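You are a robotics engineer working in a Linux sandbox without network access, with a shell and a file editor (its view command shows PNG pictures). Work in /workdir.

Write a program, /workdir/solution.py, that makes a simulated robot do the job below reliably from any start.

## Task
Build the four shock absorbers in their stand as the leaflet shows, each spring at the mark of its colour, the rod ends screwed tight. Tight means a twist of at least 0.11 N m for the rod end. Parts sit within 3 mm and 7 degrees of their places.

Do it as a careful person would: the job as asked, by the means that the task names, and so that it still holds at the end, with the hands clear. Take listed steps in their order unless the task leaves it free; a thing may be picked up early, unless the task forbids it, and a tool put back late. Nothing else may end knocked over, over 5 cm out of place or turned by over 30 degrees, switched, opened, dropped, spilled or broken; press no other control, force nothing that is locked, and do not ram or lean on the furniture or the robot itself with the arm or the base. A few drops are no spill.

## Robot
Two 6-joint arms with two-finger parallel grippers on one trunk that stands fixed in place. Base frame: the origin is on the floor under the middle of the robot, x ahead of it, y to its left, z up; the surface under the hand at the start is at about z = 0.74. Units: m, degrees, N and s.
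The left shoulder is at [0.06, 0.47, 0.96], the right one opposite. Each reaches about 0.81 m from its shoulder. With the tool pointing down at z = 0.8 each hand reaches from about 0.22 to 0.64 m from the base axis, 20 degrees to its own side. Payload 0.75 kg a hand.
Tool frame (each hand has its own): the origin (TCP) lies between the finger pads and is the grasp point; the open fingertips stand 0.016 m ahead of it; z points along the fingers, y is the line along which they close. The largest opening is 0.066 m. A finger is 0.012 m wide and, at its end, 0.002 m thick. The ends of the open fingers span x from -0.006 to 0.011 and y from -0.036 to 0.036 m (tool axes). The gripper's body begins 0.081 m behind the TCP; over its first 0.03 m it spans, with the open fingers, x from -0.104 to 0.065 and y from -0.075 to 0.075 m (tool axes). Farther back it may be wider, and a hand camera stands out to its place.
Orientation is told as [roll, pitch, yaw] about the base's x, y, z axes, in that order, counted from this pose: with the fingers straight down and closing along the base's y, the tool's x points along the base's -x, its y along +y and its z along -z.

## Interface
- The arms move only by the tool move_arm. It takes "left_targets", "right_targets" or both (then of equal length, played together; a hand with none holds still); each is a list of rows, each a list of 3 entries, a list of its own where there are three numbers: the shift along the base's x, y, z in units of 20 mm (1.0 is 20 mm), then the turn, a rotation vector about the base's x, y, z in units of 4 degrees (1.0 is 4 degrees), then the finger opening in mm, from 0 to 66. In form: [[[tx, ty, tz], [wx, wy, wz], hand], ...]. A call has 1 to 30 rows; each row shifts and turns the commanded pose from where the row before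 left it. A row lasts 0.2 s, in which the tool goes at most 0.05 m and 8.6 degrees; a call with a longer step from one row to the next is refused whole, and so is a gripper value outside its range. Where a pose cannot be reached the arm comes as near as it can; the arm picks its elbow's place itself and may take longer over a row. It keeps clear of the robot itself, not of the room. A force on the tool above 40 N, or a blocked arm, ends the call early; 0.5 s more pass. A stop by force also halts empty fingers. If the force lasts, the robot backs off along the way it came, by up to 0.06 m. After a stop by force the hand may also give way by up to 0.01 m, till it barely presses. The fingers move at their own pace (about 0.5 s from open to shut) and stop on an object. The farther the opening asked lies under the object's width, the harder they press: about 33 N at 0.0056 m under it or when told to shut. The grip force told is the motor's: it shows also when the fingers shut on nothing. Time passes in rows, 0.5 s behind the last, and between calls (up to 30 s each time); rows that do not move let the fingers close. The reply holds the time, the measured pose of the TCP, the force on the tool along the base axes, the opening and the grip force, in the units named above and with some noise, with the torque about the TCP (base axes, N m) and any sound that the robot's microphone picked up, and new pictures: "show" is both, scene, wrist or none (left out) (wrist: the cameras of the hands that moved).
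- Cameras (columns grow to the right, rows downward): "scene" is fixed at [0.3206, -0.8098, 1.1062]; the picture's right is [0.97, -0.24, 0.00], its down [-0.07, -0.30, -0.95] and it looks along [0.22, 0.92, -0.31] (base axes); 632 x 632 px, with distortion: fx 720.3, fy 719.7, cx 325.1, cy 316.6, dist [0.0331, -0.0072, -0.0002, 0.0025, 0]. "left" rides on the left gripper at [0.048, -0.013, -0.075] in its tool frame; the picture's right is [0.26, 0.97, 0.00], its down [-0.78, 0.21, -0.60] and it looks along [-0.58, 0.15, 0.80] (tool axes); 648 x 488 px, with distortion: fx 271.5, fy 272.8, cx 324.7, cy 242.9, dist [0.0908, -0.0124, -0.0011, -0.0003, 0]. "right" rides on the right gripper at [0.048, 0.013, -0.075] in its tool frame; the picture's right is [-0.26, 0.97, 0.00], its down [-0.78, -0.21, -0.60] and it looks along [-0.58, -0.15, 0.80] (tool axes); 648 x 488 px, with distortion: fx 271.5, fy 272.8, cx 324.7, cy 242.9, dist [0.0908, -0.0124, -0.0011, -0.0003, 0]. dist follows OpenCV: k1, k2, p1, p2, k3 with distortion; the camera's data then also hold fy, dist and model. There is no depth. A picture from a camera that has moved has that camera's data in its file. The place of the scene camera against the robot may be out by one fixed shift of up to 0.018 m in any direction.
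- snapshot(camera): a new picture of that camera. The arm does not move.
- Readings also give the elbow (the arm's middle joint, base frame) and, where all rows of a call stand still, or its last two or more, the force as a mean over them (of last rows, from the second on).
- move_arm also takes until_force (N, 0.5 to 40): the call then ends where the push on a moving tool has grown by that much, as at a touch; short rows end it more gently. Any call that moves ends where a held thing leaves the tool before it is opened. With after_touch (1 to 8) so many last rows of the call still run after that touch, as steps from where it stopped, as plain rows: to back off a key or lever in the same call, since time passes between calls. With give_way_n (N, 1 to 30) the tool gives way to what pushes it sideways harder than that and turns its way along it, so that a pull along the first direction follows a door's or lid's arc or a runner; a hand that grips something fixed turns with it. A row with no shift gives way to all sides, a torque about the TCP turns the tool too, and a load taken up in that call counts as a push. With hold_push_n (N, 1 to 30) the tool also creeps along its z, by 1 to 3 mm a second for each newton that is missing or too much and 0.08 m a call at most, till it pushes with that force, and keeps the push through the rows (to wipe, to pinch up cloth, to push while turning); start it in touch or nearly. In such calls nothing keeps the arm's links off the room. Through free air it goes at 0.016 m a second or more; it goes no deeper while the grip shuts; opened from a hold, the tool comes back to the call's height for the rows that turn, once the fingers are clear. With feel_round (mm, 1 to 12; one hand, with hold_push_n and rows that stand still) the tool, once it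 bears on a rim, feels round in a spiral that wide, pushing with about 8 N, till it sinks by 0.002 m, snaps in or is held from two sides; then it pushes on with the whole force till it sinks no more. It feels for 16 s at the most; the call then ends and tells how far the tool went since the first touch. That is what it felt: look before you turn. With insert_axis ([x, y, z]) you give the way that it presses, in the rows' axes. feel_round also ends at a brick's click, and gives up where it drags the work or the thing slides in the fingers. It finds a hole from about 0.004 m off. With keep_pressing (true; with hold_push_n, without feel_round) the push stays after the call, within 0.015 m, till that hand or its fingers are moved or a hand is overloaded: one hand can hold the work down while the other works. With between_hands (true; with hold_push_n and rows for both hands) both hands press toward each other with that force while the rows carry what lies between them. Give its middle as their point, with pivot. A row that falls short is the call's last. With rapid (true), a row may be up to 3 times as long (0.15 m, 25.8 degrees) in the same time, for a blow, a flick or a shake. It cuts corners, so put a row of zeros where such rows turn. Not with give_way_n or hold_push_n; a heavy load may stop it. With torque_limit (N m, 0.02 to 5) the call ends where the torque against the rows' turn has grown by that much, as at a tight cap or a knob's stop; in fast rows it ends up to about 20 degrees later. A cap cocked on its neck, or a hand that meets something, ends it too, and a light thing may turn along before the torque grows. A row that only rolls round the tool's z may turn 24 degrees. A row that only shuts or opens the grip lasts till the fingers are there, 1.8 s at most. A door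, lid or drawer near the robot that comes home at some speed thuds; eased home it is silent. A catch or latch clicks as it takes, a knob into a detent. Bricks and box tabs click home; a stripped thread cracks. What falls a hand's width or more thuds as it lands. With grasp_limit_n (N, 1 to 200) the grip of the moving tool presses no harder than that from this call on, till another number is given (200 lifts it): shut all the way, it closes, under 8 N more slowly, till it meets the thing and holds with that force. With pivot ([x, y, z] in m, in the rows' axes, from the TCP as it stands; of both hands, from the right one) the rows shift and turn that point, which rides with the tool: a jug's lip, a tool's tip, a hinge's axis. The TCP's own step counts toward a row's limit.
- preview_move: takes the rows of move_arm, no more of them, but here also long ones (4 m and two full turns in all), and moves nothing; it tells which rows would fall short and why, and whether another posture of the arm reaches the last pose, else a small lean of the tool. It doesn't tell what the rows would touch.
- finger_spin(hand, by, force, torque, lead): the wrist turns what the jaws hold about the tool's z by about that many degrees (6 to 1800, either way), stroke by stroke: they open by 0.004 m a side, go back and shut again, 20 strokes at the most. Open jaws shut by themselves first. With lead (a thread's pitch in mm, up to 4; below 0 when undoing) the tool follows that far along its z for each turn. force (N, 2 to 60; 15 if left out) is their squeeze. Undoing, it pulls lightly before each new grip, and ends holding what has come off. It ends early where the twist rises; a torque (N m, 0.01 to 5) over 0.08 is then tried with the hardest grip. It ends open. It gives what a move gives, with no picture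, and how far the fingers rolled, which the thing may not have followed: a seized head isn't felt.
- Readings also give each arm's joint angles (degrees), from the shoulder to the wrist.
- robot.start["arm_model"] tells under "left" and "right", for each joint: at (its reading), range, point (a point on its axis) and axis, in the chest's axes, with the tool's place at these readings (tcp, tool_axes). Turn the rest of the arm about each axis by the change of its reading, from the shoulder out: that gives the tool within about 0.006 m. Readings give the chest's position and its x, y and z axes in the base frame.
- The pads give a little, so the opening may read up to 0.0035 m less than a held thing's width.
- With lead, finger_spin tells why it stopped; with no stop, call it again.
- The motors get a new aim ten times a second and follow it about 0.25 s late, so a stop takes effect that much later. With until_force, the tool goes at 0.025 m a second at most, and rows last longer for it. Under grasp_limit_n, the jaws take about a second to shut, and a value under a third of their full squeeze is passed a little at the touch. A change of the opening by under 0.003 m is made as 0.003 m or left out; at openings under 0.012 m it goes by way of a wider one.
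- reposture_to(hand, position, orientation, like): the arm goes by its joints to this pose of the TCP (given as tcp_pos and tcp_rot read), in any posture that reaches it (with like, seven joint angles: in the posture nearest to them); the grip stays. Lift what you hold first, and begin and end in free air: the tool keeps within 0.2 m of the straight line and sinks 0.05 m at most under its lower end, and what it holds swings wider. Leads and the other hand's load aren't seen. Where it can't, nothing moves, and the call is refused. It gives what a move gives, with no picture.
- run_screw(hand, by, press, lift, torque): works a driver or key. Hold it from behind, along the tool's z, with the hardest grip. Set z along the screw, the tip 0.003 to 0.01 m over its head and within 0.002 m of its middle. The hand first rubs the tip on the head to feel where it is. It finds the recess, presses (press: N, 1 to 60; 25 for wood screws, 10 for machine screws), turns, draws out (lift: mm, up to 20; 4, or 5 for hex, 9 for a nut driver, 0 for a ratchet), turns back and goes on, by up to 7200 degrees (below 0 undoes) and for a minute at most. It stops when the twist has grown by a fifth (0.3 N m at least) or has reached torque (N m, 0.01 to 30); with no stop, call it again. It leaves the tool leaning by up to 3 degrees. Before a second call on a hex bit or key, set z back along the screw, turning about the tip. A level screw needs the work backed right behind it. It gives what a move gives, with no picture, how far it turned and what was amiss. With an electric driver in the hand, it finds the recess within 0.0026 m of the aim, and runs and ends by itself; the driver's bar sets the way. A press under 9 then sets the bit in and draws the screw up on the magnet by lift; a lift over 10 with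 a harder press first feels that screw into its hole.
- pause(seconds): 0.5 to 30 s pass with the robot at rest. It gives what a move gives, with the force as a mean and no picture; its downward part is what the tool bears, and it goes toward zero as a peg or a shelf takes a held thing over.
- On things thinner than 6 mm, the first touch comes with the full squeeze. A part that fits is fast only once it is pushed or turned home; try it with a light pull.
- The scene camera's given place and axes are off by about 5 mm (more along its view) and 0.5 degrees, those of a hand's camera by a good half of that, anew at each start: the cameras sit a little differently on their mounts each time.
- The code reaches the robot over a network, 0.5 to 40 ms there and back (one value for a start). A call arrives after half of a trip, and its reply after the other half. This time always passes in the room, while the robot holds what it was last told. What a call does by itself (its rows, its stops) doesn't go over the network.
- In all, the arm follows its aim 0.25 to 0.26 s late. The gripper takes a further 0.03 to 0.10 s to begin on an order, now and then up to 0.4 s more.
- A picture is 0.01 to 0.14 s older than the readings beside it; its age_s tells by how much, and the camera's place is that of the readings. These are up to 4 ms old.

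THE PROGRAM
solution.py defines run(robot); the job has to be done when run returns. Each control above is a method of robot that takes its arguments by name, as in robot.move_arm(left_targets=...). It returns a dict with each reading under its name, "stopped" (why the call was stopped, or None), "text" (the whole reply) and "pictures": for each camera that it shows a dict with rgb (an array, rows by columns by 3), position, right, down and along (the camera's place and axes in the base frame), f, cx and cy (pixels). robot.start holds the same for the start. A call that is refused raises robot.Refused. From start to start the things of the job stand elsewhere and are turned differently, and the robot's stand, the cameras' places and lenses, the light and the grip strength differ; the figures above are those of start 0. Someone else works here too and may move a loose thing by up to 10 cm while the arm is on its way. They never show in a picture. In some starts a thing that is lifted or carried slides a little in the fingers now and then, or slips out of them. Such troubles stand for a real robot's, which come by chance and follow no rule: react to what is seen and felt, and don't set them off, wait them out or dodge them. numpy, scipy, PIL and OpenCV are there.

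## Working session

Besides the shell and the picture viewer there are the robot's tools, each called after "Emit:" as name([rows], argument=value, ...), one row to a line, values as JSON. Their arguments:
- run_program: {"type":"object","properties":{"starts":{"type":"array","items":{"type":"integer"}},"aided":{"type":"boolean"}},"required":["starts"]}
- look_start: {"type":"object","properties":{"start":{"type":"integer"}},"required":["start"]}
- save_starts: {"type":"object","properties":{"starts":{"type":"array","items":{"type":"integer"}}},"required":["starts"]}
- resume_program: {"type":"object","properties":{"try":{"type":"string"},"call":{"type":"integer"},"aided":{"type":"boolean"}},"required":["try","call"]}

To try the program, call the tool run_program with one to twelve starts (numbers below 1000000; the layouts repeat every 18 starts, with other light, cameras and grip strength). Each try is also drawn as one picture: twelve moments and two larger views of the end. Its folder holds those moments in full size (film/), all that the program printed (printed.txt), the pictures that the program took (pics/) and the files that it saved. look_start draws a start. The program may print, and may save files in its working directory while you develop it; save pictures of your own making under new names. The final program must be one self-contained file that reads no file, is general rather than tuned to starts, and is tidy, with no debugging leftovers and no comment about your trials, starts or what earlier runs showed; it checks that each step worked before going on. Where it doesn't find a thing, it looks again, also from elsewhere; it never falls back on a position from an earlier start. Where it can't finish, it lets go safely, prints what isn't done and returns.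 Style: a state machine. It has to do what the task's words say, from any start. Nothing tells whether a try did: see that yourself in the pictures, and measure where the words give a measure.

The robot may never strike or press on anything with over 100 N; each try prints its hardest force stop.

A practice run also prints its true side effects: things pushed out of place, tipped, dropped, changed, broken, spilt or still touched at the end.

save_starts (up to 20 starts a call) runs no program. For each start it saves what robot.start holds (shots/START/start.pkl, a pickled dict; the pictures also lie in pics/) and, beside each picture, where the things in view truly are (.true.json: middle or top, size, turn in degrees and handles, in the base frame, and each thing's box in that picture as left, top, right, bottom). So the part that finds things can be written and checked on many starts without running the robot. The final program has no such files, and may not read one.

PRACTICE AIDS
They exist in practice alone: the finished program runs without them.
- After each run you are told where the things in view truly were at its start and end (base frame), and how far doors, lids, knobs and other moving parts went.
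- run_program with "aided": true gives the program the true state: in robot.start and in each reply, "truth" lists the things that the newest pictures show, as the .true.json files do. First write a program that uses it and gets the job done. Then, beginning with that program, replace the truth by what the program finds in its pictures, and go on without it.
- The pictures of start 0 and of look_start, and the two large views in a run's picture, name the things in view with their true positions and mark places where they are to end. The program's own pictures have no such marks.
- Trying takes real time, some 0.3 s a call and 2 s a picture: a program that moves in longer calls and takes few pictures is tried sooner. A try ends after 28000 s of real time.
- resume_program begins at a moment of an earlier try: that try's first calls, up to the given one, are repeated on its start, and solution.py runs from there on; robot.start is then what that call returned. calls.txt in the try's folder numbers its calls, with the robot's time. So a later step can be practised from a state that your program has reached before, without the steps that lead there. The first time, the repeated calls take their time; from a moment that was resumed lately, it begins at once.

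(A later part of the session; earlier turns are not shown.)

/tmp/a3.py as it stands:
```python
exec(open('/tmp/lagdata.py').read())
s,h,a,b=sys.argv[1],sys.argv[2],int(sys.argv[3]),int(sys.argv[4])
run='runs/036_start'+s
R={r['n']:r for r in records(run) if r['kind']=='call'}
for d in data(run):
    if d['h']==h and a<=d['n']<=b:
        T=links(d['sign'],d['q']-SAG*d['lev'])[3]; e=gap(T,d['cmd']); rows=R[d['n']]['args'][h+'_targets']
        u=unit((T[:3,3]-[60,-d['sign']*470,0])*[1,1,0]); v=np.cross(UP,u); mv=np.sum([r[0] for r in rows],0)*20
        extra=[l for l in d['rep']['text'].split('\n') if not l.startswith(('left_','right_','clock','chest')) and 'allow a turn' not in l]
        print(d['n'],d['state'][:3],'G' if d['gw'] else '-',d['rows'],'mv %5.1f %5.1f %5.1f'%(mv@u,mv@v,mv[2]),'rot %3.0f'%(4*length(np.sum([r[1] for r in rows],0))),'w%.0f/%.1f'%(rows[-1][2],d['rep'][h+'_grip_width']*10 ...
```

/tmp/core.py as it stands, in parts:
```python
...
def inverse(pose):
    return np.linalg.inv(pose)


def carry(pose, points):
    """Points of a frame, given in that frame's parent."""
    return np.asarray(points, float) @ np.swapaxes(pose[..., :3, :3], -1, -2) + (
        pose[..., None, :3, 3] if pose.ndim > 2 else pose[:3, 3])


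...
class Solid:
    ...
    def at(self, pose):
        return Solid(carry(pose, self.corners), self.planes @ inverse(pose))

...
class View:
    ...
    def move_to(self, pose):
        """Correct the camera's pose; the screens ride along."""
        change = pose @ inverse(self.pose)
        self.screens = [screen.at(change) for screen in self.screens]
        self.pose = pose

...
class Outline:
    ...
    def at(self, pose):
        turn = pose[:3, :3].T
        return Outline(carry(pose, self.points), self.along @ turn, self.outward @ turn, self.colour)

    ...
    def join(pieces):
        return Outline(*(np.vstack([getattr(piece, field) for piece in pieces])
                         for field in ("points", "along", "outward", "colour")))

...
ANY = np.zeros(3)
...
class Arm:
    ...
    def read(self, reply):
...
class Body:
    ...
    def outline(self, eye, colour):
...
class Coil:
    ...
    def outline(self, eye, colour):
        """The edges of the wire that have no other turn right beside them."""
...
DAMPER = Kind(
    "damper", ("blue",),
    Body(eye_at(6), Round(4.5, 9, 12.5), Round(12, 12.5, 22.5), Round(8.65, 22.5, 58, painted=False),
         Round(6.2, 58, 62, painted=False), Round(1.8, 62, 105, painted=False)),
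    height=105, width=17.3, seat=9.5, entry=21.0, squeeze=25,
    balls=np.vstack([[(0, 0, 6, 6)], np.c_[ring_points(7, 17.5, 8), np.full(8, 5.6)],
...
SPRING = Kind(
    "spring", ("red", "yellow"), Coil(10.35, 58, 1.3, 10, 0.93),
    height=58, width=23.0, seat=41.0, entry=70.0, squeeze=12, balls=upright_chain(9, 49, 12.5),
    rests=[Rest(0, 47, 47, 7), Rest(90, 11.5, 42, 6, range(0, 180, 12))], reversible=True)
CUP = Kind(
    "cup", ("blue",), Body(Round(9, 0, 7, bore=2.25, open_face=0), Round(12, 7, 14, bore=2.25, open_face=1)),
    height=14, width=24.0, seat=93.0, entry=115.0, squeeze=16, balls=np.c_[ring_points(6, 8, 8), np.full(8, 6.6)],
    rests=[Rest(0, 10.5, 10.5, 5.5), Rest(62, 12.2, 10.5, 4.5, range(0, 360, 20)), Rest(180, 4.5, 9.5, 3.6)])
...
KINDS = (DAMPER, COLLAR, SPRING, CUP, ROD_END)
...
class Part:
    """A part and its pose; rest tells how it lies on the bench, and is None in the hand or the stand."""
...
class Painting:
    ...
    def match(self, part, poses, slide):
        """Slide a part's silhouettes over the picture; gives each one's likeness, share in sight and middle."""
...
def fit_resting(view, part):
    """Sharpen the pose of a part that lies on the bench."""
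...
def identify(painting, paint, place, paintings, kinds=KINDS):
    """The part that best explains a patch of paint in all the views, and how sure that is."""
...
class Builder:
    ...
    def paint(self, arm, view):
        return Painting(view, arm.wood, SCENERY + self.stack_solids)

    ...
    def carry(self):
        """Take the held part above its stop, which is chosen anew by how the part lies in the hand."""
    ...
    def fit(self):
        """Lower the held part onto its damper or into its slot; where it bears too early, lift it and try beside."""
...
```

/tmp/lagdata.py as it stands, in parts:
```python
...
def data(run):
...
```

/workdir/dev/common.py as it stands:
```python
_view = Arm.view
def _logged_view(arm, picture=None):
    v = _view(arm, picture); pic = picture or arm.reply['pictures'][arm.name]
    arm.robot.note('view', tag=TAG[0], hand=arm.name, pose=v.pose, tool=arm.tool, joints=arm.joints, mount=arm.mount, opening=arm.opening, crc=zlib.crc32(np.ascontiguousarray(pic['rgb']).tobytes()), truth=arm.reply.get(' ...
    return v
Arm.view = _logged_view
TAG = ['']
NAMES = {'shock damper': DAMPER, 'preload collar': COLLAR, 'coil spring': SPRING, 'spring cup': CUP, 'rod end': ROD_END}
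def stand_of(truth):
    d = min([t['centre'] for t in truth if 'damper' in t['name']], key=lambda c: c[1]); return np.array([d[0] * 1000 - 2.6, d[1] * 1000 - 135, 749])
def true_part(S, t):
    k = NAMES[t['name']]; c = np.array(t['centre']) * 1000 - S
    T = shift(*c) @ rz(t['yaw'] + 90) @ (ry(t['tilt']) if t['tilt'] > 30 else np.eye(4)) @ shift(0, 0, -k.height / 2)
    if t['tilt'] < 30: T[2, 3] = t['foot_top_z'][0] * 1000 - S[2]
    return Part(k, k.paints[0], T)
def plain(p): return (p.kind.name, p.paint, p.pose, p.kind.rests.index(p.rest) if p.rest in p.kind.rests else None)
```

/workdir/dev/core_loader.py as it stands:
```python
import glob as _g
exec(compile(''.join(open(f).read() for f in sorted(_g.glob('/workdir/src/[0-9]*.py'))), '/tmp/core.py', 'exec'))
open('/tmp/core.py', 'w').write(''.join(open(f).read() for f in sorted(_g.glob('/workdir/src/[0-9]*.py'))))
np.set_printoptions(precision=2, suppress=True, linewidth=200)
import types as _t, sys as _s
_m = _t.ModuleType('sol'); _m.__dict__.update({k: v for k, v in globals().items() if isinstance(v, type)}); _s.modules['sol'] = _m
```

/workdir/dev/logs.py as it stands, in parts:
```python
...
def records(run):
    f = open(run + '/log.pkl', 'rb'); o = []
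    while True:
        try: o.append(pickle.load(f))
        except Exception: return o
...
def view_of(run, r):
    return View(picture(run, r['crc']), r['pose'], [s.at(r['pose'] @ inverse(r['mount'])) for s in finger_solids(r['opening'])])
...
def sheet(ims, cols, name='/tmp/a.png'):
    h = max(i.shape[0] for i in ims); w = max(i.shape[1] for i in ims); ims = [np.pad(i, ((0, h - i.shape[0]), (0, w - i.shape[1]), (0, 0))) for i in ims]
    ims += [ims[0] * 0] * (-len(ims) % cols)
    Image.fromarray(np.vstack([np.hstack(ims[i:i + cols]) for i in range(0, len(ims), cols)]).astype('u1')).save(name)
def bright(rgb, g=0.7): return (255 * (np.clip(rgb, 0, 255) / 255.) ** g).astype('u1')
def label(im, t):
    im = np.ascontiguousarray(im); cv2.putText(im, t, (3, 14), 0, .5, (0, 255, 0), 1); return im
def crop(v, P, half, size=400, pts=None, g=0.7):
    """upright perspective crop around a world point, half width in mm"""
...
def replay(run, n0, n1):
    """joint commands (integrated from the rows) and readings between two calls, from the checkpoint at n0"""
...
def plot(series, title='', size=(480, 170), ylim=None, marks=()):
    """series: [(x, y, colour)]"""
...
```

```bash
cd /workdir; export OMP_NUM_THREADS=1 OPENBLAS_NUM_THREADS=1; sed -i "s/' '.join(extra)\[:80\])/'q3 %.0f'%d['q'][2],' '.join(extra)[:80])/" /tmp/a3.py; python /tmp/a3.py 3 left 104 165 | cut -c1-110; python - <<'E'
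import sys
exec(open('/workdir/dev/logs.py').read())
for s in (0,1,2,3,4,5,6,7,9,13,14,16):
    R=[r for r in records('runs/036_start%d'%s) if r['kind']=='call']
    dt=[b['rep']['clock']-a['rep']['clock']-0.2*len(b['args'].get('left_targets') or b['args'].get('right_targets') or []) for a,b in zip(R,R[1:]) if b['name']=='move_arm' and 'give_way_n' in b['args'] and 'show' not in b['args']]
    print(s, np.percentile(dt,[5,25,50,75]).round(2), end='; ')
E
```

```text
104 FIT G 3 mv   0.0  -0.0  -2.5 rot   0 w0/22.9 | off  -0.1  -0.8  -7.2 F   1  -0   4 q3 77 
105 FIT G 3 mv   0.0  -0.0  -2.5 rot   0 w0/22.9 | off  -0.4  -0.8  -7.7 F   2  -0   5 q3 77 
106 FIT G 3 mv   0.0  -0.0  -2.5 rot   0 w0/22.9 | off  -0.6  -1.1  -8.4 F   0  -0   5 q3 77 
107 FIT G 3 mv   0.0  -0.0  -2.5 rot   0 w0/22.9 | off  -0.9  -1.1 -10.7 F   2  -2   7 q3 77 
108 FIT G 3 mv   0.0  -0.0  -2.5 rot   0 w0/22.9 | off  -1.2  -1.6 -12.8 F  -2  -1  10 q3 77 
109 FIT G 1 mv   2.9   0.9  14.3 rot   1 w0/22.9 | off   1.3  -0.7   1.4 F  11  -4  -2 q3 77 
110 FIT - 1 mv   0.0   0.0   0.0 rot   0 w39/38.9 | off   1.2  -0.7   1.3 F  -8   2  -0 q3 77 
111 FIT G 15 mv  -0.9   1.1 100.1 rot   1 w39/38.9 | off   3.2  -1.5  14.2 F   1  -0  -7 q3 74 
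112 APP G 11 mv -15.0 -128.5 -147.2 rot  20 w40/38.9 | off   1.6  -0.5  -3.4 F -10   2   4 q3 64 
113 PIC G 4 mv   4.8   0.5 -16.3 rot   1 w40/38.9 | off   3.0   0.8  -1.5 F -16   4   5 q3 63 
114 PIC G 6 mv  -0.4  -1.7  -1.7 rot   0 w40/38.9 | off   1.9  -1.6  -2.8 F  -8   1   4 q3 63 
115 PIC G 6 mv  -1.1   0.1  -0.3 rot   0 w40/38.9 | off   2.3  -2.0  -2.6 F -11   3   4 q3 63 
116 PIC G 6 mv   0.2  -0.0 -12.6 rot   0 w40/38.9 | off   2.6  -2.0  -2.1 F -16   3   6 q3 63 
117 PIC G 1 mv  -0.2   1.2   5.4 rot   0 w40/38.9 | off   2.3  -0.8   3.3 F  10  -2  -2 q3 63 
118 PIC - 1 mv   0.0   0.0   0.0 rot   0 w0/22.7 | off   2.3  -0.8   3.2 F   4  -1  -0 q3 63 
119 PIC G 8 mv  -1.3   0.2  41.2 rot   0 w0/22.7 | off   2.7  -1.0  11.2 F  20  -4  -8 q3 64 
120 CAR G 30 mv  46.9 131.7  76.6 rot 166 w0/22.7 | off   0.9  -0.0  -2.4 F  -9  -3   2 q3 67 
121 FIT G 3 mv   3.9   0.7   1.7 rot   1 w0/22.7 | off   3.1   0.1  -0.4 F -17  -6   1 q3 67 
122 FIT G 6 mv  -3.1  -3.4  -5.3 rot   1 w0/22.7 | off   0.2  -3.1  -5.0 F   3   2   4 q3 67 
123 FIT G 6 mv   0.3  -0.7  -0.6 rot   1 w0/22.7 | off   0.6  -3.0  -5.0 F   3   1   4 q3 67 
124 FIT G 6 mv   0.3   0.1  -0.1 rot   0 w0/22.7 | off   0.6  -3.4  -4.5 F   0   0   3 q3 67 
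125 FIT G 4 mv   0.1   0.0  -5.0 rot   0 w0/22.7 | off   1.1  -3.0  -4.7 F   3   2   5 q3 67 
126 FIT G 4 mv   0.1   0.0  -5.0 rot   0 w0/22.7 | off   1.1  -2.8  -4.8 F   3   1   5 q3 67 
127 FIT G 4 mv   0.1   0.0  -5.0 rot   0 w0/22.7 | off   0.9  -2.8  -4.3 F   4   2   4 q3 68 
128 FIT G 3 mv   0.1   0.0  -2.5 rot   0 w0/22.7 | off   1.0  -2.9  -4.0 F   0   1   5 q3 68 
129 FIT G 3 mv   0.1   0.0  -2.5 rot   0 w0/22.7 | off   1.6  -2.7  -3.5 F  -2  -1   4 q3 68 
130 FIT G 3 mv   0.1   0.0  -2.5 rot   0 w0/22.7 | off   1.2  -2.7  -3.5 F   1   1   4 q3 68 
131 FIT G 3 mv   0.1   0.0  -2.5 rot   0 w0/22.7 | off   0.7  -2.5  -4.9 F  -0   0   6 q3 68 
132 FIT G 3 mv   0.1   0.0  -2.5 rot   0 w0/22.7 | off  -0.1  -2.1  -7.1 F   3   2   7 q3 68 
133 FIT G 3 mv   0.0  -0.0  -2.5 rot   0 w0/22.7 | off  -0.7  -1.4  -9.6 F   1   1  10 q3 68 
134 FIT G 1 mv   3.5   0.0  14.3 rot   2 w0/22.7 | off   2.6  -1.2   4.5 F  10   2   0 q3 68 
135 FIT - 1 mv   0.0   0.0   0.0 rot   0 w40/39.6 | off   2.6  -1.4   4.6 F  -5  -2  -1 q3 68 
136 FIT G 8 mv   0.0  -0.1  48.3 rot   1 w40/39.6 | off   4.9  -0.4  17.3 F   1   0  -9 q3 67 
137 APP G 14 mv 134.9 -187.5 -103.6 rot  50 w28/29.7 | off  -0.3  -1.8  -4.2 F  -2   0   3 q3 58 
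138 PIC G 4 mv  -1.9   1.9 -20.3 rot   3 w28/29.7 | off  -1.2  -1.3  -4.7 F   2   0   4 q3 60 
139 PIC G 6 mv   0.3  -0.0  -0.9 rot   0 w28/29.7 | off  -1.2  -2.0  -4.7 F   3   1   5 q3 60 
140 PIC G 6 mv  -0.2   0.8   0.0 rot   0 w28/29.7 | off  -1.1  -2.1  -4.9 F   4  -0   5 q3 60 
141 PIC G 6 mv   0.3  -0.0 -12.4 rot   0 w28/29.7 | off  -1.4  -2.1  -4.8 F   3   1   4 q3 60 
142 PIC G 1 mv   3.7   1.6  10.2 rot   1 w28/29.7 | off   3.2   0.0   5.8 F  -8  -1   0 q3 60 
143 PIC - 1 mv   0.0   0.0   0.0 rot   0 w0/6.2 | off   2.9  -0.1   5.6 F  -2   0   1 q3 60 
144 PIC G 8 mv   1.0   0.2  46.9 rot   1 w0/5.9 | off   6.4   0.1  20.8 F   1  -0  -7 q3 59 
145 CAR G 17 mv -65.9 224.6  63.6 rot  63 w0/5.9 | off   0.1  -0.9  -2.4 F   1  -1   3 q3 63 
146 FIT G 3 mv   3.4  -2.2   0.8 rot   1 w0/5.9 | off   4.8  -2.5   1.0 F -18  -2  -0 q3 63 
147 FIT G 6 mv  -2.1  -0.9  -7.6 rot   1 w0/5.9 | off   1.6  -3.0  -1.4 F   4   1   5 q3 63 
148 FIT G 6 mv  -0.1  -0.9   0.0 rot   0 w0/5.9 | off   1.1  -2.8  -2.0 F   3   1   5 q3 63 
149 FIT G 6 mv  -0.1   0.0  -0.3 rot   0 w0/5.9 | off   1.2  -3.5  -1.8 F  -2  -0   5 q3 63 
150 FIT G 6 mv   0.1  -0.5   1.0 rot   0 w0/5.9 | off   1.6  -3.4  -1.6 F  -1  -0   4 q3 63 
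151 FIT G 6 mv   0.0  -0.1  -0.1 rot   0 w0/5.9 | off   1.5  -2.9  -0.8 F  -4  -0   4 q3 63 
152 FIT G 3 mv   0.1  -0.0  -2.5 rot   0 w0/5.9 | off   1.3  -2.6  -3.3 F   2   0   8 q3 63 
153 FIT G 3 mv   0.1  -0.0  -2.5 rot   0 w0/5.9 | off   0.9  -2.5  -5.8 F   5   2  10 q3 63 
154 FIT G 5 mv   1.5   0.5  29.0 rot   2 w0/5.9 | off   4.8  -1.3  16.7 F   5   1  -6 q3 64 
155 FIT G 3 mv   1.6   4.6 -17.4 rot   2 w0/5.9 | off   3.6   0.3   2.1 F -19  -3  -1 q3 62 
156 FIT G 6 mv  -1.7  -3.5  -6.0 rot   1 w0/5.9 | off   1.8  -3.5  -1.3 F   2   1   4 q3 63 
157 FIT G 6 mv  -0.0  -0.4   0.1 rot   0 w0/5.9 | off   2.1  -3.5  -0.2 F -10  -0   1 q3 63 
158 FIT G 6 mv  -0.1  -0.0  -0.6 rot   0 w0/5.9 | off   1.9  -3.3  -1.3 F  -3   1   4 q3 63 
159 FIT G 6 mv  -0.1   0.1  -0.5 rot   0 w0/5.9 | off   2.2  -3.2  -1.4 F   4   1   5 q3 63 
160 FIT G 6 mv  -0.1   0.1  -0.8 rot   0 w0/5.9 | off   2.4  -3.6  -2.1 F   3  -0   5 q3 63 
161 FIT G 3 mv   0.1  -0.0  -2.5 rot   0 w0/5.9 | off   1.7  -2.9  -4.6 F   4   0   9 q3 63 
162 FIT G 3 mv   0.1  -0.0  -2.5 rot   0 w0/5.9 | off   0.9  -2.6  -7.2 F   7   2  12 q3 63 
163 FIT G 5 mv   1.3   0.1  27.3 rot   2 w0/5.9 | off   4.4  -2.3  16.5 F   8   1  -6 q3 63 
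164 FIT G 3 mv  -3.0  -1.5  -4.9 rot   0 w0/5.9 | off   4.5  -2.3  13.9 F  18   1  -3 q3 64 
165 FIT G 6 mv  -1.4  -1.6 -18.5 rot   2 w0/5.9 | off   2.1  -3.8  -3.1 F  -0   1   6 q3 64 
0 [0.5 0.5 0.6 0.6]; 1 [0.5 0.5 0.5 0.6]; 2 [0.5 0.5 0.6 0.6]; 3 [0.5 0.5 0.5 0.6]; 4 [0.5 0.5 0.6 0.6]; 5 [0.5 0.5 0.6 0.6]; 6 [0.5 0.5 0.5 0.6]; 7 [0.5 0.5 0.5 0.6]; 9 [0.5 0.5 0.5 0.6]; 13 [0.5 0.5 0.6 0.6]; 14 [0.5 0.5 0.5 0.6]; 16 [0.5 0.5 0.6 0.6]; 
```

```bash
cd /workdir; export OMP_NUM_THREADS=1 OPENBLAS_NUM_THREADS=1; cat > /tmp/a2.py <<'E'
exec(open('/tmp/lagdata.py').read())
ims=[]
for s in (0,9,5,6,13,14,2,7,3,16,1,4):
    D=data('runs/036_start%d'%s); h=D[-3]['h'] if s!=4 else 'left'
    h=[d['h'] for d in D if d['state']=='SCREW'][-1] if s!=4 else 'left'
    D=[d for d in D if d['h']==h]
    D=[d for d in D if d['state']=='SCREW'] if s not in (3,4) else D
    n=np.array([d['n'] for d in D]); e=np.array([d['lag'][0] for d in D]); gw=np.array([d['gw'] for d in D]); q=np.array([d['q'][0] for d in D]); q=q-np.median(q)
    ims.append(plot([(n[gw],e[gw],(0,0,255)),(n[~gw],e[~gw],(255,0,0)),(n,q-.6,(0,170,0))],'%d %s q3=%.0f'%(s,h,D[len(D)//2]['q'][2]),ylim=(-1.2,2),size=(640,240)))
sheet(ims,3)
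E
python /tmp/a2.py
```

```text
(no output)
```

View /tmp/a.png

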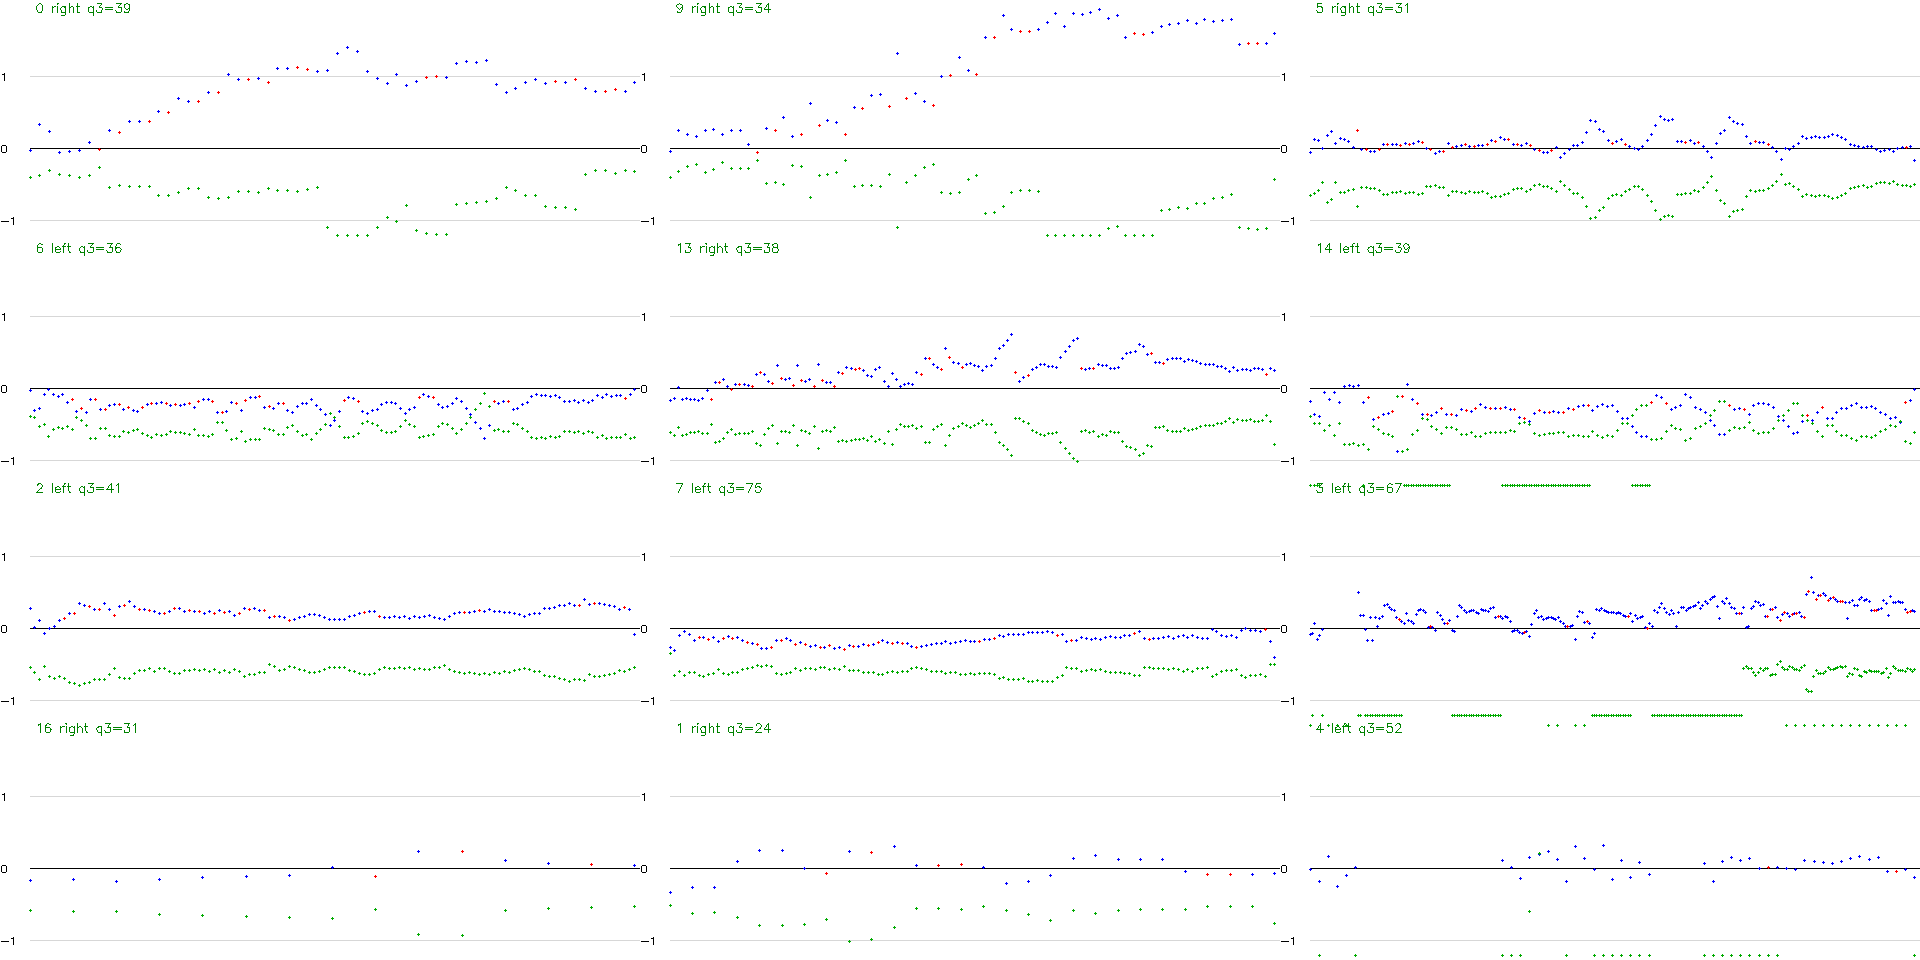

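```bash
cd /workdir; export OMP_NUM_THREADS=1 OPENBLAS_NUM_THREADS=1; cat > /tmp/a4.py <<'E'
exec(open('/workdir/dev/logs.py').read())
k=0
for run in sorted(glob.glob('runs/0[23]*')):
    if not os.path.exists(run+'/log.pkl'): continue
    R=[r for r in records(run) if isinstance(r,dict) and r.get('kind')=='call' and 'clock' in r['rep']]; m=0
    for a,b in zip(R,R[1:]):
        if b['name']=='reposture_to':
            h=b['args']['hand']; q0=np.delete(a['rep'][h+'_joint angles'],2); q1=np.delete(b['rep'][h+'_joint angles'],2); like=np.delete(b['args']['like'],2)
            if abs(q0-like).max()<12 and m<3 and k<22:
                m+=1;k+=1; extra=[l for l in b['rep']['text'].split('\n') if not l.startswith(('left_','right_','clock','chest')) and 'allow a turn' not in l]
                print(run[5:],b['n'],'dt %.1f'%(b['rep']['clock']-a['rep']['clock']),(like-q0).round(1),(like-q1).round(1),extra)
E
python /tmp/a4.py; for s in 0 1 3 4 9 13 16; do echo "== $s"; sed -n '/rod end slot/,$p' runs/036_start$s/trace.txt | grep -v sight | cut -c1-150 | head -24; done
```

```text
035_start0 184 dt 0.8 [ 0.2  1.  -0.8 -0.4  1.2  0.9] [ 0.2 -0.1 -0.8 -0.1  0.2  0.3] []
035_start0 286 dt 0.8 [0.4 0.5 0.3 0.1 0.9 1.1] [ 0.  -0.2  0.   0.1  0.2  0.3] []
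035_start0 289 dt 0.8 [ 0.  -0.6  0.9 -0.3  0.5  0.6] [ 0.  -0.6 -0.2 -0.1  0.4  0.2] []
035_start2 181 dt 0.8 [ 0.5  0.6  0.1 -0.4  0.2  1.3] [ 0.2 -0.4 -0.1  0.  -0.1  0.2] []
035_start2 302 dt 0.8 [-0.1 -0.2  0.9  0.  -0.1  0.4] [ 0.  -0.3  0.2 -0.1 -0.2  0.1] []
035_start2 417 dt 0.8 [ 0.3 -0.5  1.3 -0.3 -0.3  1.1] [ 0.2 -0.4  0.   0.  -0.2  0.2] []
035_start3 163 dt 0.8 [ 0.7 -0.3  1.2 -0.6 -0.4  1.8] [ 0.2 -0.3 -0.1 -0.2 -0.3  0.2] []
035_start3 267 dt 0.7 [-0.2  0.6 -0.7 -0.3  0.6  0.5] [-0.1  0.  -0.7 -0.1  0.3  0.1] []
035_start3 385 dt 0.8 [ 0.   0.6 -0.3 -0.5  0.4  0.8] [ 0.  -0.1 -0.4 -0.3  0.3  0.4] []
036_start16 168 dt 0.8 [ 0.6  1.  -2.1 -1.1  1.4  1.2] [ 0.1  0.1 -1.1  0.   0.3 -0.1] []
== 0
APPROACH n137 t313 right rod end slot -72 cost 2.7 at [ -73. -332.   -4.] t98 pick 26u put 72a
  track [-0.7  0.6 -0.1] a2 rest1 
PICK n139 t324
  descend 14.5/14.4 [ 0.8 -0.6 -0.1]
  held w11.1 share 0.81/52 d[-1.9 -0.2 -0.2] pitch 2.1 tilt 97.7  
CARRY n146 t336
  held w11.1 share 0.91/54 d[-1.9 -0.2  0.2] pitch 0.4 tilt 1.7  
FIT n148 t345
  press 2.2' 2.6' 2.6' 2.6' foot [ -0.5  -0.4 108.8]
CHECK n159 t360 
CHOOSE n159 t360
SCREW n159 t360
  descend 6.4/9.0 2.0/2.6 [ 0.6 -0.3  0.8]
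  posture right [43. 52. 40. -2. 84. 90.] tilt 8
  stroke 129 0.3 w6.8 f12 [ 3.3 -2.7  0.8] False  true [ 1.6 -1.   1. ] t2 y-93.0
  stroke 309 0.5 w6.8 f13 [ 3.4 -4.7  0.2] False  true [ 2.6 -2.   1. ] t4 y-92.0
  stroke 489 0.8 w6.6 f12 [ 2.1 -5.8 -2.2] False  true [ 1.6 -3.   1. ] t4 y-92.0
  stroke 669 1.2 w6.6 f12 [ 0.4 -6.2 -4.9] False  true [ 0.6 -3.   1. ] t4 y-93.0
  pinch failed 9.4
  SETBACK the rod end did not come tight
CHOOSE n190 t410
SCREW n190 t410
  land False [ -3.8 -10.1 -17.8]
  descend  [ -7.4 -18.5 -25.4]
== 1
APPROACH n178 t501 right rod end slot -24 cost 3.4 at [ -69. -226.    5.] t98 pick 18u put 80a
  track [ 0.2  0.6 -0.1] a1 rest1 
PICK n179 t508
  descend 12.7/13.1 [-0.7 -0.8  0.5]
  held w11.1 share 0.81/53 d[ 0.6 -0.1  0.1] pitch 0.5 tilt 96.1  
CARRY n187 t521
  held w11.1 share 0.86/56 d[ 0.4 -0.2  0.8] pitch -1.2 tilt 1.5  
FIT n188 t527
  press 3.2' 2.4' 2.3' 2.8' 0.2' foot [  0.    0.7 109.5]
CHECK n199 t541 
CHOOSE n199 t541
SCREW n199 t541
  descend 10.5/9.9 [ 0.5 -0.7 -0.8]
  posture right [47. 56. 32. -0. 80. 90.] tilt 11
  stroke 170 0.3 w7.3 f12 [ 2.3 -2.8 -0.6] False  true [ 1.6 -1.   1. ] t2 y-94.0
  pinch failed 4.6
  SETBACK the rod end did not come tight
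CHOOSE n215 t568
SCREW n215 t568
  descend 7.9/9.9 3.7/2.0 [-0.3  0.3 -6.5]
  pinch failed 9.6
  SETBACK the rod end did not come tight
CHOOSE n227 t584
== 3
APPROACH n136 t311 left rod end slot 72 cost 0.9 at [ -95. -137.   12.] t0 pick 18a put 18a
  track [ 0.4  1.3 -0. ] a0 rest0 
PICK n137 t315
  descend 12.5/12.3 [-0.9  0.9 -0.6]
  held w5.9 share 1.00/7 d[ 0.1  0.  -0.1] pitch 0.7 tilt 0.6  
CARRY n144 t327
  held w5.9 share 1.00/7 d[ 0.1 -0.   0. ] pitch 0.6 tilt 0.4  
FIT n145 t331
  land False [-2.5  1.3 -4.1]
  press 0.0' 0.0' foot [ -2.2   0.2 114.9]
  held w5.9 share 1.00/7 d[ 0.  -0.   0.1] pitch 0.5 tilt 0.3  
  land False [-2.8  2.4 -4.1]
  press 0.1' -0.1' foot [ -0.1   0.3 114.9]
  held w5.9 share 1.00/6 d[ 0.   0.  -0.1] pitch 0.5 tilt 0.6  
  land False [-2.1  1.7 -4.3]
  press -0.3' 0.1' foot [ -3.2   0.2 114.9]
  held w5.9 share 0.86/7 d[-0.  -0.1  0.4] pitch 0.0 tilt 0.4  
  land False [-4.6  2.1 -7.5]
  press 2.1' foot [ -3.9   3.8 109.4]
CHECK n182 t388 
CHOOSE n182 t388
SCREW n182 t388
  land False [-2.4  1.9 -6.1]
  descend 3.9/3.9 [-2.7  2.7 -2.7]
== 4
== 9
APPROACH n171 t443 right rod end slot -24 cost 2.6 at [-147. -234.    5.] t97 pick 26u put 71a
  track [-0.1  1.   0.1] a2 rest1 
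PICK n173 t452
  descend 13.1/13.5 [ 0.1  0.4 -0. ]
  held w11.0 share 0.92/63 d[-0.5 -0.2  1.2] pitch -0.1 tilt 98.5  
CARRY n180 t463
  held w11.0 share 0.93/58 d[-1.6 -0.1  1.5] pitch 0.6 tilt 1.4  
FIT n181 t469
  press 2.0' 1.8' 2.1' 3.0' 0.0' 0.1' foot [  0.8   1.9 110.2]
CHECK n194 t485 
CHOOSE n194 t485
SCREW n194 t485
  land False [-2.6 -3.2 -6.6]
  descend -0.6/3.4 [-3.3 -3.8  0.6]
  posture right [46. 56. 32.  1. 82. 90.] tilt 12
  stroke 135 0.3 w7.0 f14 [-1.7 -5.1  0.2] False  true [ 0.6 -3.   1. ] t4 y-93.0
  stroke 315 0.5 w6.8 f25 [ 1.7 -7.   0.6] False  true [ 0.6 -3.   1. ] t4 y-94.0
  stroke 495 0.6 w6.8 f27 [ 1.2 -5.6 -0. ] False  true [ 0.6 -2.   1. ] t3 y-94.0
  stroke 675 1.3 w7.0 f25 [  5.1 -10.3  -3.9] False  true [ 2.6 -4.   1. ] t6 y-91.0
  stroke 855 1.1 w7.3 f24 [ 2.9 -4.6 -1.5] False  true [ 1.6 -2.   1. ] t2 y-93.0
  stroke 1035 1.8 w7.7 f25 [ 5.4 -6.4 -3. ] False  true [ 2.6 -3.   3. ] t5 y-90.0
  pinch failed 9.5
  SETBACK the rod end did not come tight
CHOOSE n238 t561
== 13
APPROACH n137 t320 right rod end slot -24 cost 2.6 at [-132. -255.    5.] t96 pick 26u put 70a
  track [ 1.3  0.3 -0.1] a3 rest1 
PICK n139 t330
  descend 14.7/14.0 [-1.6 -1.  -0.8]
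  held w11.0 share 0.85/47 d[-1.3 -0.2 -0.1] pitch 0.6 tilt 98.3  
CARRY n146 t341
  held w11.0 share 0.98/49 d[-1.7 -0.4  1.2] pitch -3.2 tilt 3.7 SLID 
FIT n148 t350
  press 3.0' 2.8' 0.5' 2.7' foot [  0.6  -0.2 109.4]
CHECK n159 t365 
CHOOSE n159 t365
SCREW n159 t365
  descend 7.2/10.2 1.6/3.0 1.8/1.5 [ 0.9  0.3 -0.2]
  posture right [50. 53. 38.  0. 86. 90.] tilt 7
  stroke 147 0.2 w6.8 f14 [ 3.4 -2.2  3.3] False  true [ 1.6 -1.   4. ] t2 y-93.0
  stroke 327 0.6 w6.5 f11 [ 1.9 -1.   3.9] False  true [0.6 0.  1. ] t0 y-94.0
  stroke 507 0.4 w6.5 f13 [ 2.6 -3.5  0.9] False  true [ 1.6 -1.   1. ] t2 y-94.0
  stroke 687 0.3 w6.5 f14 [ 2.9 -3.2 -0.8] False  true [ 0.6 -1.   2. ] t1 y-94.0
  stroke 867 0.6 w6.5 f13 [ 2.4 -3.9 -3.4] False  true [ 0.6 -1.   1. ] t2 y-94.0
  stroke 1047 0.4 w6.5 f14 [ 2.5 -4.1 -5. ] False  true [ 0.6 -1.   2. ] t2 y-94.0
  stroke 1227 0.6 w6.5 f14 [ 1.4 -2.7 -2.3] False  true [ 0.6 -1.   1. ] t1 y-94.0
  pinch failed 9.5
  SETBACK the rod end did not come tight
CHOOSE n208 t447
== 16
APPROACH n128 t288 right rod end slot -72 cost 2.6 at [-139. -297.    5.] t97 pick 26u put 71a
  track [ 0.5  0.3 -0.7] a1 rest1 
PICK n129 t295
  descend 13.4/13.2 [-1.3 -0.6 -0.3]
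  held w11.2 share 0.86/56 d[-0.5 -0.4  0.8] pitch -3.6 tilt 100.8 SLID 
CARRY n136 t307
  held w11.1 share 0.84/55 d[-0.1 -0.1  0.4] pitch 0.0 tilt 0.4  
FIT n137 t313
  press 2.8' 2.1' 2.3' 1.8' 2.5' foot [  1.2  -0.  108.5]
CHECK n150 t330 
CHOOSE n150 t330
SCREW n150 t330
  descend 8.5/9.7 0.2/1.2 [ 0.2 -0.9  1.6]
  posture right [48. 56. 31. -2. 80. 90.] tilt 11
  stroke 140 0.3 w7.1 f10 [ 2.7 -3.7  8.2] False  true [ 1.6 -2.   7. ] t3 y-94.0
  SETBACK stopped in row 3 (right hand): the held thing left the tool; the commanded pose is now the measured one
RECOVER n165 t355
CHOOSE n168 t361
SCREW n168 t361
  descend 9.4/10.0 [ 0.8 -0.1  2.7]
  posture right [48. 57. 30. -2. 81. 90.] tilt 11
  stroke 140 0.0 w7.0 f10 [ 4.  -3.   5.1] False  true [ 1.6 -1.   4. ] t2 y-93.0
  stroke 320 0.3 w6.3 f27 [ 1.7 -1.2  3. ] False  true [0.6 0.  0. ] t0 y-94.0
  stroke 500 0.4 w7.1 f12 [ 0.6 -1.3  0.5] False  true [0.6 0.  1. ] t1 y-94.0
```

```bash
cd /workdir; cat > dev/stats.py <<'E'
import sys, glob, re, collections
tag=sys.argv[1]; T=collections.defaultdict(list); P=collections.defaultdict(list)
for f in sorted(glob.glob('/workdir/runs/%s_start*/trace.txt'%tag), key=lambda f:int(re.findall(r'start(\d+)',f)[0])):
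    s=re.findall(r'start(\d+)',f)[0]; kind=''; state=None; t0=0
    for l in open(f):
        m=re.match(r'([A-Z_]+) n(\d+) t(\d+)',l)
        if m:
            if state: T[state].append(int(m[3])-t0)
            state=m[1]; t0=int(m[3])
            if state=='APPROACH': kind=re.search(r'(damper|collar|spring|cup|rod end)',l)[1]
            if state=='FIT': P[kind].append([s])
        if l.startswith('  press') and state=='FIT': P[kind][-1].append(re.sub(r'\s+',' ',l.split('foot')[1].strip()).replace('[ ','['))
for k,v in P.items():
    print(k, len(v), 'first try', sum(len(x)==2 for x in v), '|', '; '.join(' '.join(x) for x in v if len(x)!=2 or '-a' in sys.argv))
print(' '.join('%s %dx%.0f'%(k,len(v),sum(v)/len(v)) for k,v in T.items()))
E
python dev/stats.py 036 -a; sed -n '/cup slot/,$p' runs/036_start4/trace.txt | cut -c1-330; grep found runs/036_start4/trace.txt | head -1
```

```text
damper 12 first try 9 | 0 [1.8 0. 9.4]; 1 [1.7 0.9 8.8]; 2 [1.8 -0.9 17.7] [2.4 -1. 17.8] [0.5 0.2 8.9]; 3 [0.9 0. 9.3]; 4 [0.7 -0. 9.2]; 5 [1.2 -1.3 18.6] [1.7 0.4 8.7]; 6 [0. 0. 8.7]; 7 [1.9 -0.5 17.3] [3.1 -0.8 17.6] [1.6 0.1 9.4]; 9 [0.3 0.6 9.3]; 13 [1.5 0.7 9.2]; 14 [0.7 -0.1 9.3]; 16 [3.3 -0. 8.6]
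collar 12 first try 12 | 0 [1.1 -0.1 33.4]; 1 [1.8 -0.7 33.3]; 2 [1.2 0.4 32.8]; 3 [1. -1.5 31.5]; 4 [0.3 1. 33.1]; 5 [-0. -0.9 32.7]; 6 [-0.1 -1. 32.4]; 7 [0.1 -0.6 32.5]; 9 [1.4 0.6 33.5]; 13 [1.2 -0.6 33.2]; 14 [0.6 -1.3 33.4]; 16 [1.5 -0.3 33.8]
spring 12 first try 12 | 0 [1.1 -0.4 42.3]; 1 [0. 1.6 42.9]; 2 [0.2 2.2 42.4]; 3 [0.8 -0.1 41.5]; 4 [0.9 1.6 42.5]; 5 [0.3 0.8 41.9]; 6 [0.1 2. 41.7]; 7 [0.8 -0.1 40.9]; 9 [0.6 0.5 43. ]; 13 [1.8 1. 43.4]; 14 [-0.2 1.3 42.2]; 16 [1.2 0.1 40.6]
cup 11 first try 11 | 0 [0.1 0.8 92.7]; 1 [-0.3 0.6 92. ]; 2 [0.5 -0.3 92.6]; 3 [-0.2 -2.2 93.4]; 5 [-0.1 0.6 92.8]; 6 [-0.4 0.5 92.2]; 7 [-0.8 0.4 93. ]; 9 [1.3 1.3 93.1]; 13 [-0.2 0.2 92. ]; 14 [-0.4 0.8 92.3]; 16 [1.7 0.5 92.7]
rod end 11 first try 10 | 0 [-0.5 -0.4 108.8]; 1 [0. 0.7 109.5]; 2 [0.7 1.3 108. ]; 3 [-2.2 0.2 114.9] [-0.1 0.3 114.9] [-3.2 0.2 114.9] [-3.9 3.8 109.4]; 5 [1.6 1.4 110.1]; 6 [0.4 1.5 110.5]; 7 [0.1 1.5 110.7]; 9 [0.8 1.9 110.2]; 13 [0.6 -0.2 109.4]; 14 [0.3 0.7 109. ]; 16 [1.2 -0. 108.5]
CALIBRATE 12x47 SURVEY 15x73 CHOOSE 90x0 APPROACH 63x12 PICK 59x13 CARRY 59x7 FIT 58x23 CHECK 58x0 SCREW 21x74 SET_DOWN 1x12 RECOVER 1x6
APPROACH n127 t327 right cup slot -72 cost 2.6 at [ -15. -231.    7.] t0 pick 40a put 40a
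  sight False
  track None true [1.1 0.4 0. ] t0 y-90.0
  SETBACK the cup was not where it had been seen
SURVEY n128 t333
  found in 4 views: cu[ -50 -295]1.04 cu[ -15 -231]0.98 ro[ -55 -160]0.90 sp[  64 -184]0.80
CHOOSE n132 t346

APPROACH n132 t346 right cup slot -72 cost 2.6 at [ -15. -231.    7.] t0 pick 40a put 40a
  sight False
  track None true [0.6 0.4 0. ] t0 y-90.0
  SETBACK the cup was not where it had been seen
SURVEY n134 t358
  found in 4 views: cu[ -50 -295]1.02 cu[ -15 -231]0.96 ro[ -54 -158]0.95 sp[  63 -183]0.86
CHOOSE n138 t371

APPROACH n138 t371 right cup slot -72 cost 2.5 at [ -15. -231.    7.] t0 pick 40a put 40a
  sight False
  track None true [0.6 0.3 0. ] t0 y-90.0
  SETBACK the cup was not where it had been seen
SURVEY n139 t383
  found in 17 views: co[-115  232]1.01 cu[ -15 -231]1.01 cu[ -50 -296]1.00 co[-115  279]1.00 co[-122   80]0.99 co[-135 -117]0.97 cu[-81 -98]0.97 ro[ -91 -363]0.96 ro[ -54 -158]0.95 sp[  28 -287]0.95 ro[-115 -255]0.94 sp[ 115 -257]0.91 da[-39 135]0.91 ro[-149 -190]0.91 cu[91 92]0.90 da[-39 183]0.86 sp[  62 -184]0.84 da[-42 280]0.81 da[-39 231]0.81 sp[  85 -117]0.72
```

```bash
cd /workdir; export OMP_NUM_THREADS=1 OPENBLAS_NUM_THREADS=1; cat > /tmp/a5.py <<'E'
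exec(open('/workdir/dev/logs.py').read())
run='runs/036_start4'
B,_=replay(run,127,127)
R=records(run); V=[r for r in R if r['kind']=='view' and r['n']==128][0]; t=[r for r in R if r['kind']=='track' and r['n']==128][0]
v=view_of(run,V); arm=B.arms[1]; P=B.paint(arm,v)
part=B.move.part
print(P.match(part,[part.pose],8)); fit=fit_resting(v,part); print(fit.share,fit.sought, identify(P,'blue',part.middle,[P],[CUP])[0])
o=part.kind.shape.outline(carry(inverse(fit.pose),v.eye),ANY).at(fit.pose)
sheet([bright(v.rgb),crop(v,part.middle,30,488,[(o.points,(255,0,0))]),np.dstack([P.paints['blue']*255,P.clear*60,P.paints['dark']*255])],3)
E
python /tmp/a5.py
```

```text
[array([0.24], dtype=float32), array([1.], dtype=float32), array([[ -16.09, -233.51,    6.61]])]
1.0 86 0.0
```

View /tmp/a.png

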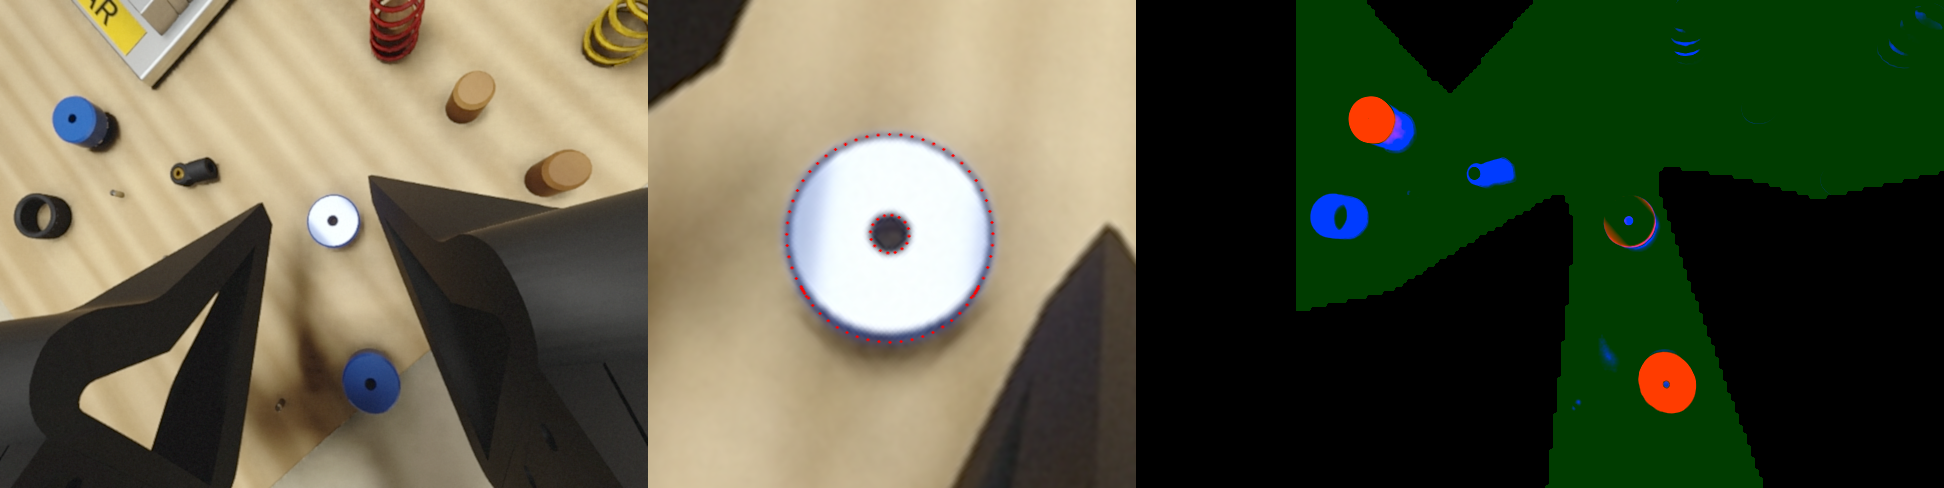

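```bash
cd /workdir; export OMP_NUM_THREADS=1 OPENBLAS_NUM_THREADS=1; cat > /tmp/a6.py <<'E'
exec(open('/workdir/dev/logs.py').read())
K={k.name:k for k in KINDS}; ims=[]
for s in (0,2,5,7):
    run='runs/036_start%d'%s; R=records(run)
    for i,r in enumerate(R):
        if r['kind']=='check':
            V=[x for x in R[i:i+4] if x['kind']=='view'][0]; v=view_of(run,V); S=[x for x in R[i:i+4] if x['kind']=='sighted']
            if S: v.move_to(S[0]['pose'])
            k=K[r['part'][0]]; p=Part(k,r['part'][1],r['part'][2])
            ims.append(label(crop(v,carry(p.pose,(0,0,k.height/2)),55 if k in (DAMPER,SPRING) else 35,330),'%d %s'%(s,k.name)))
sheet(ims,5)
E
python /tmp/a6.py
```

```text
(no output)
```

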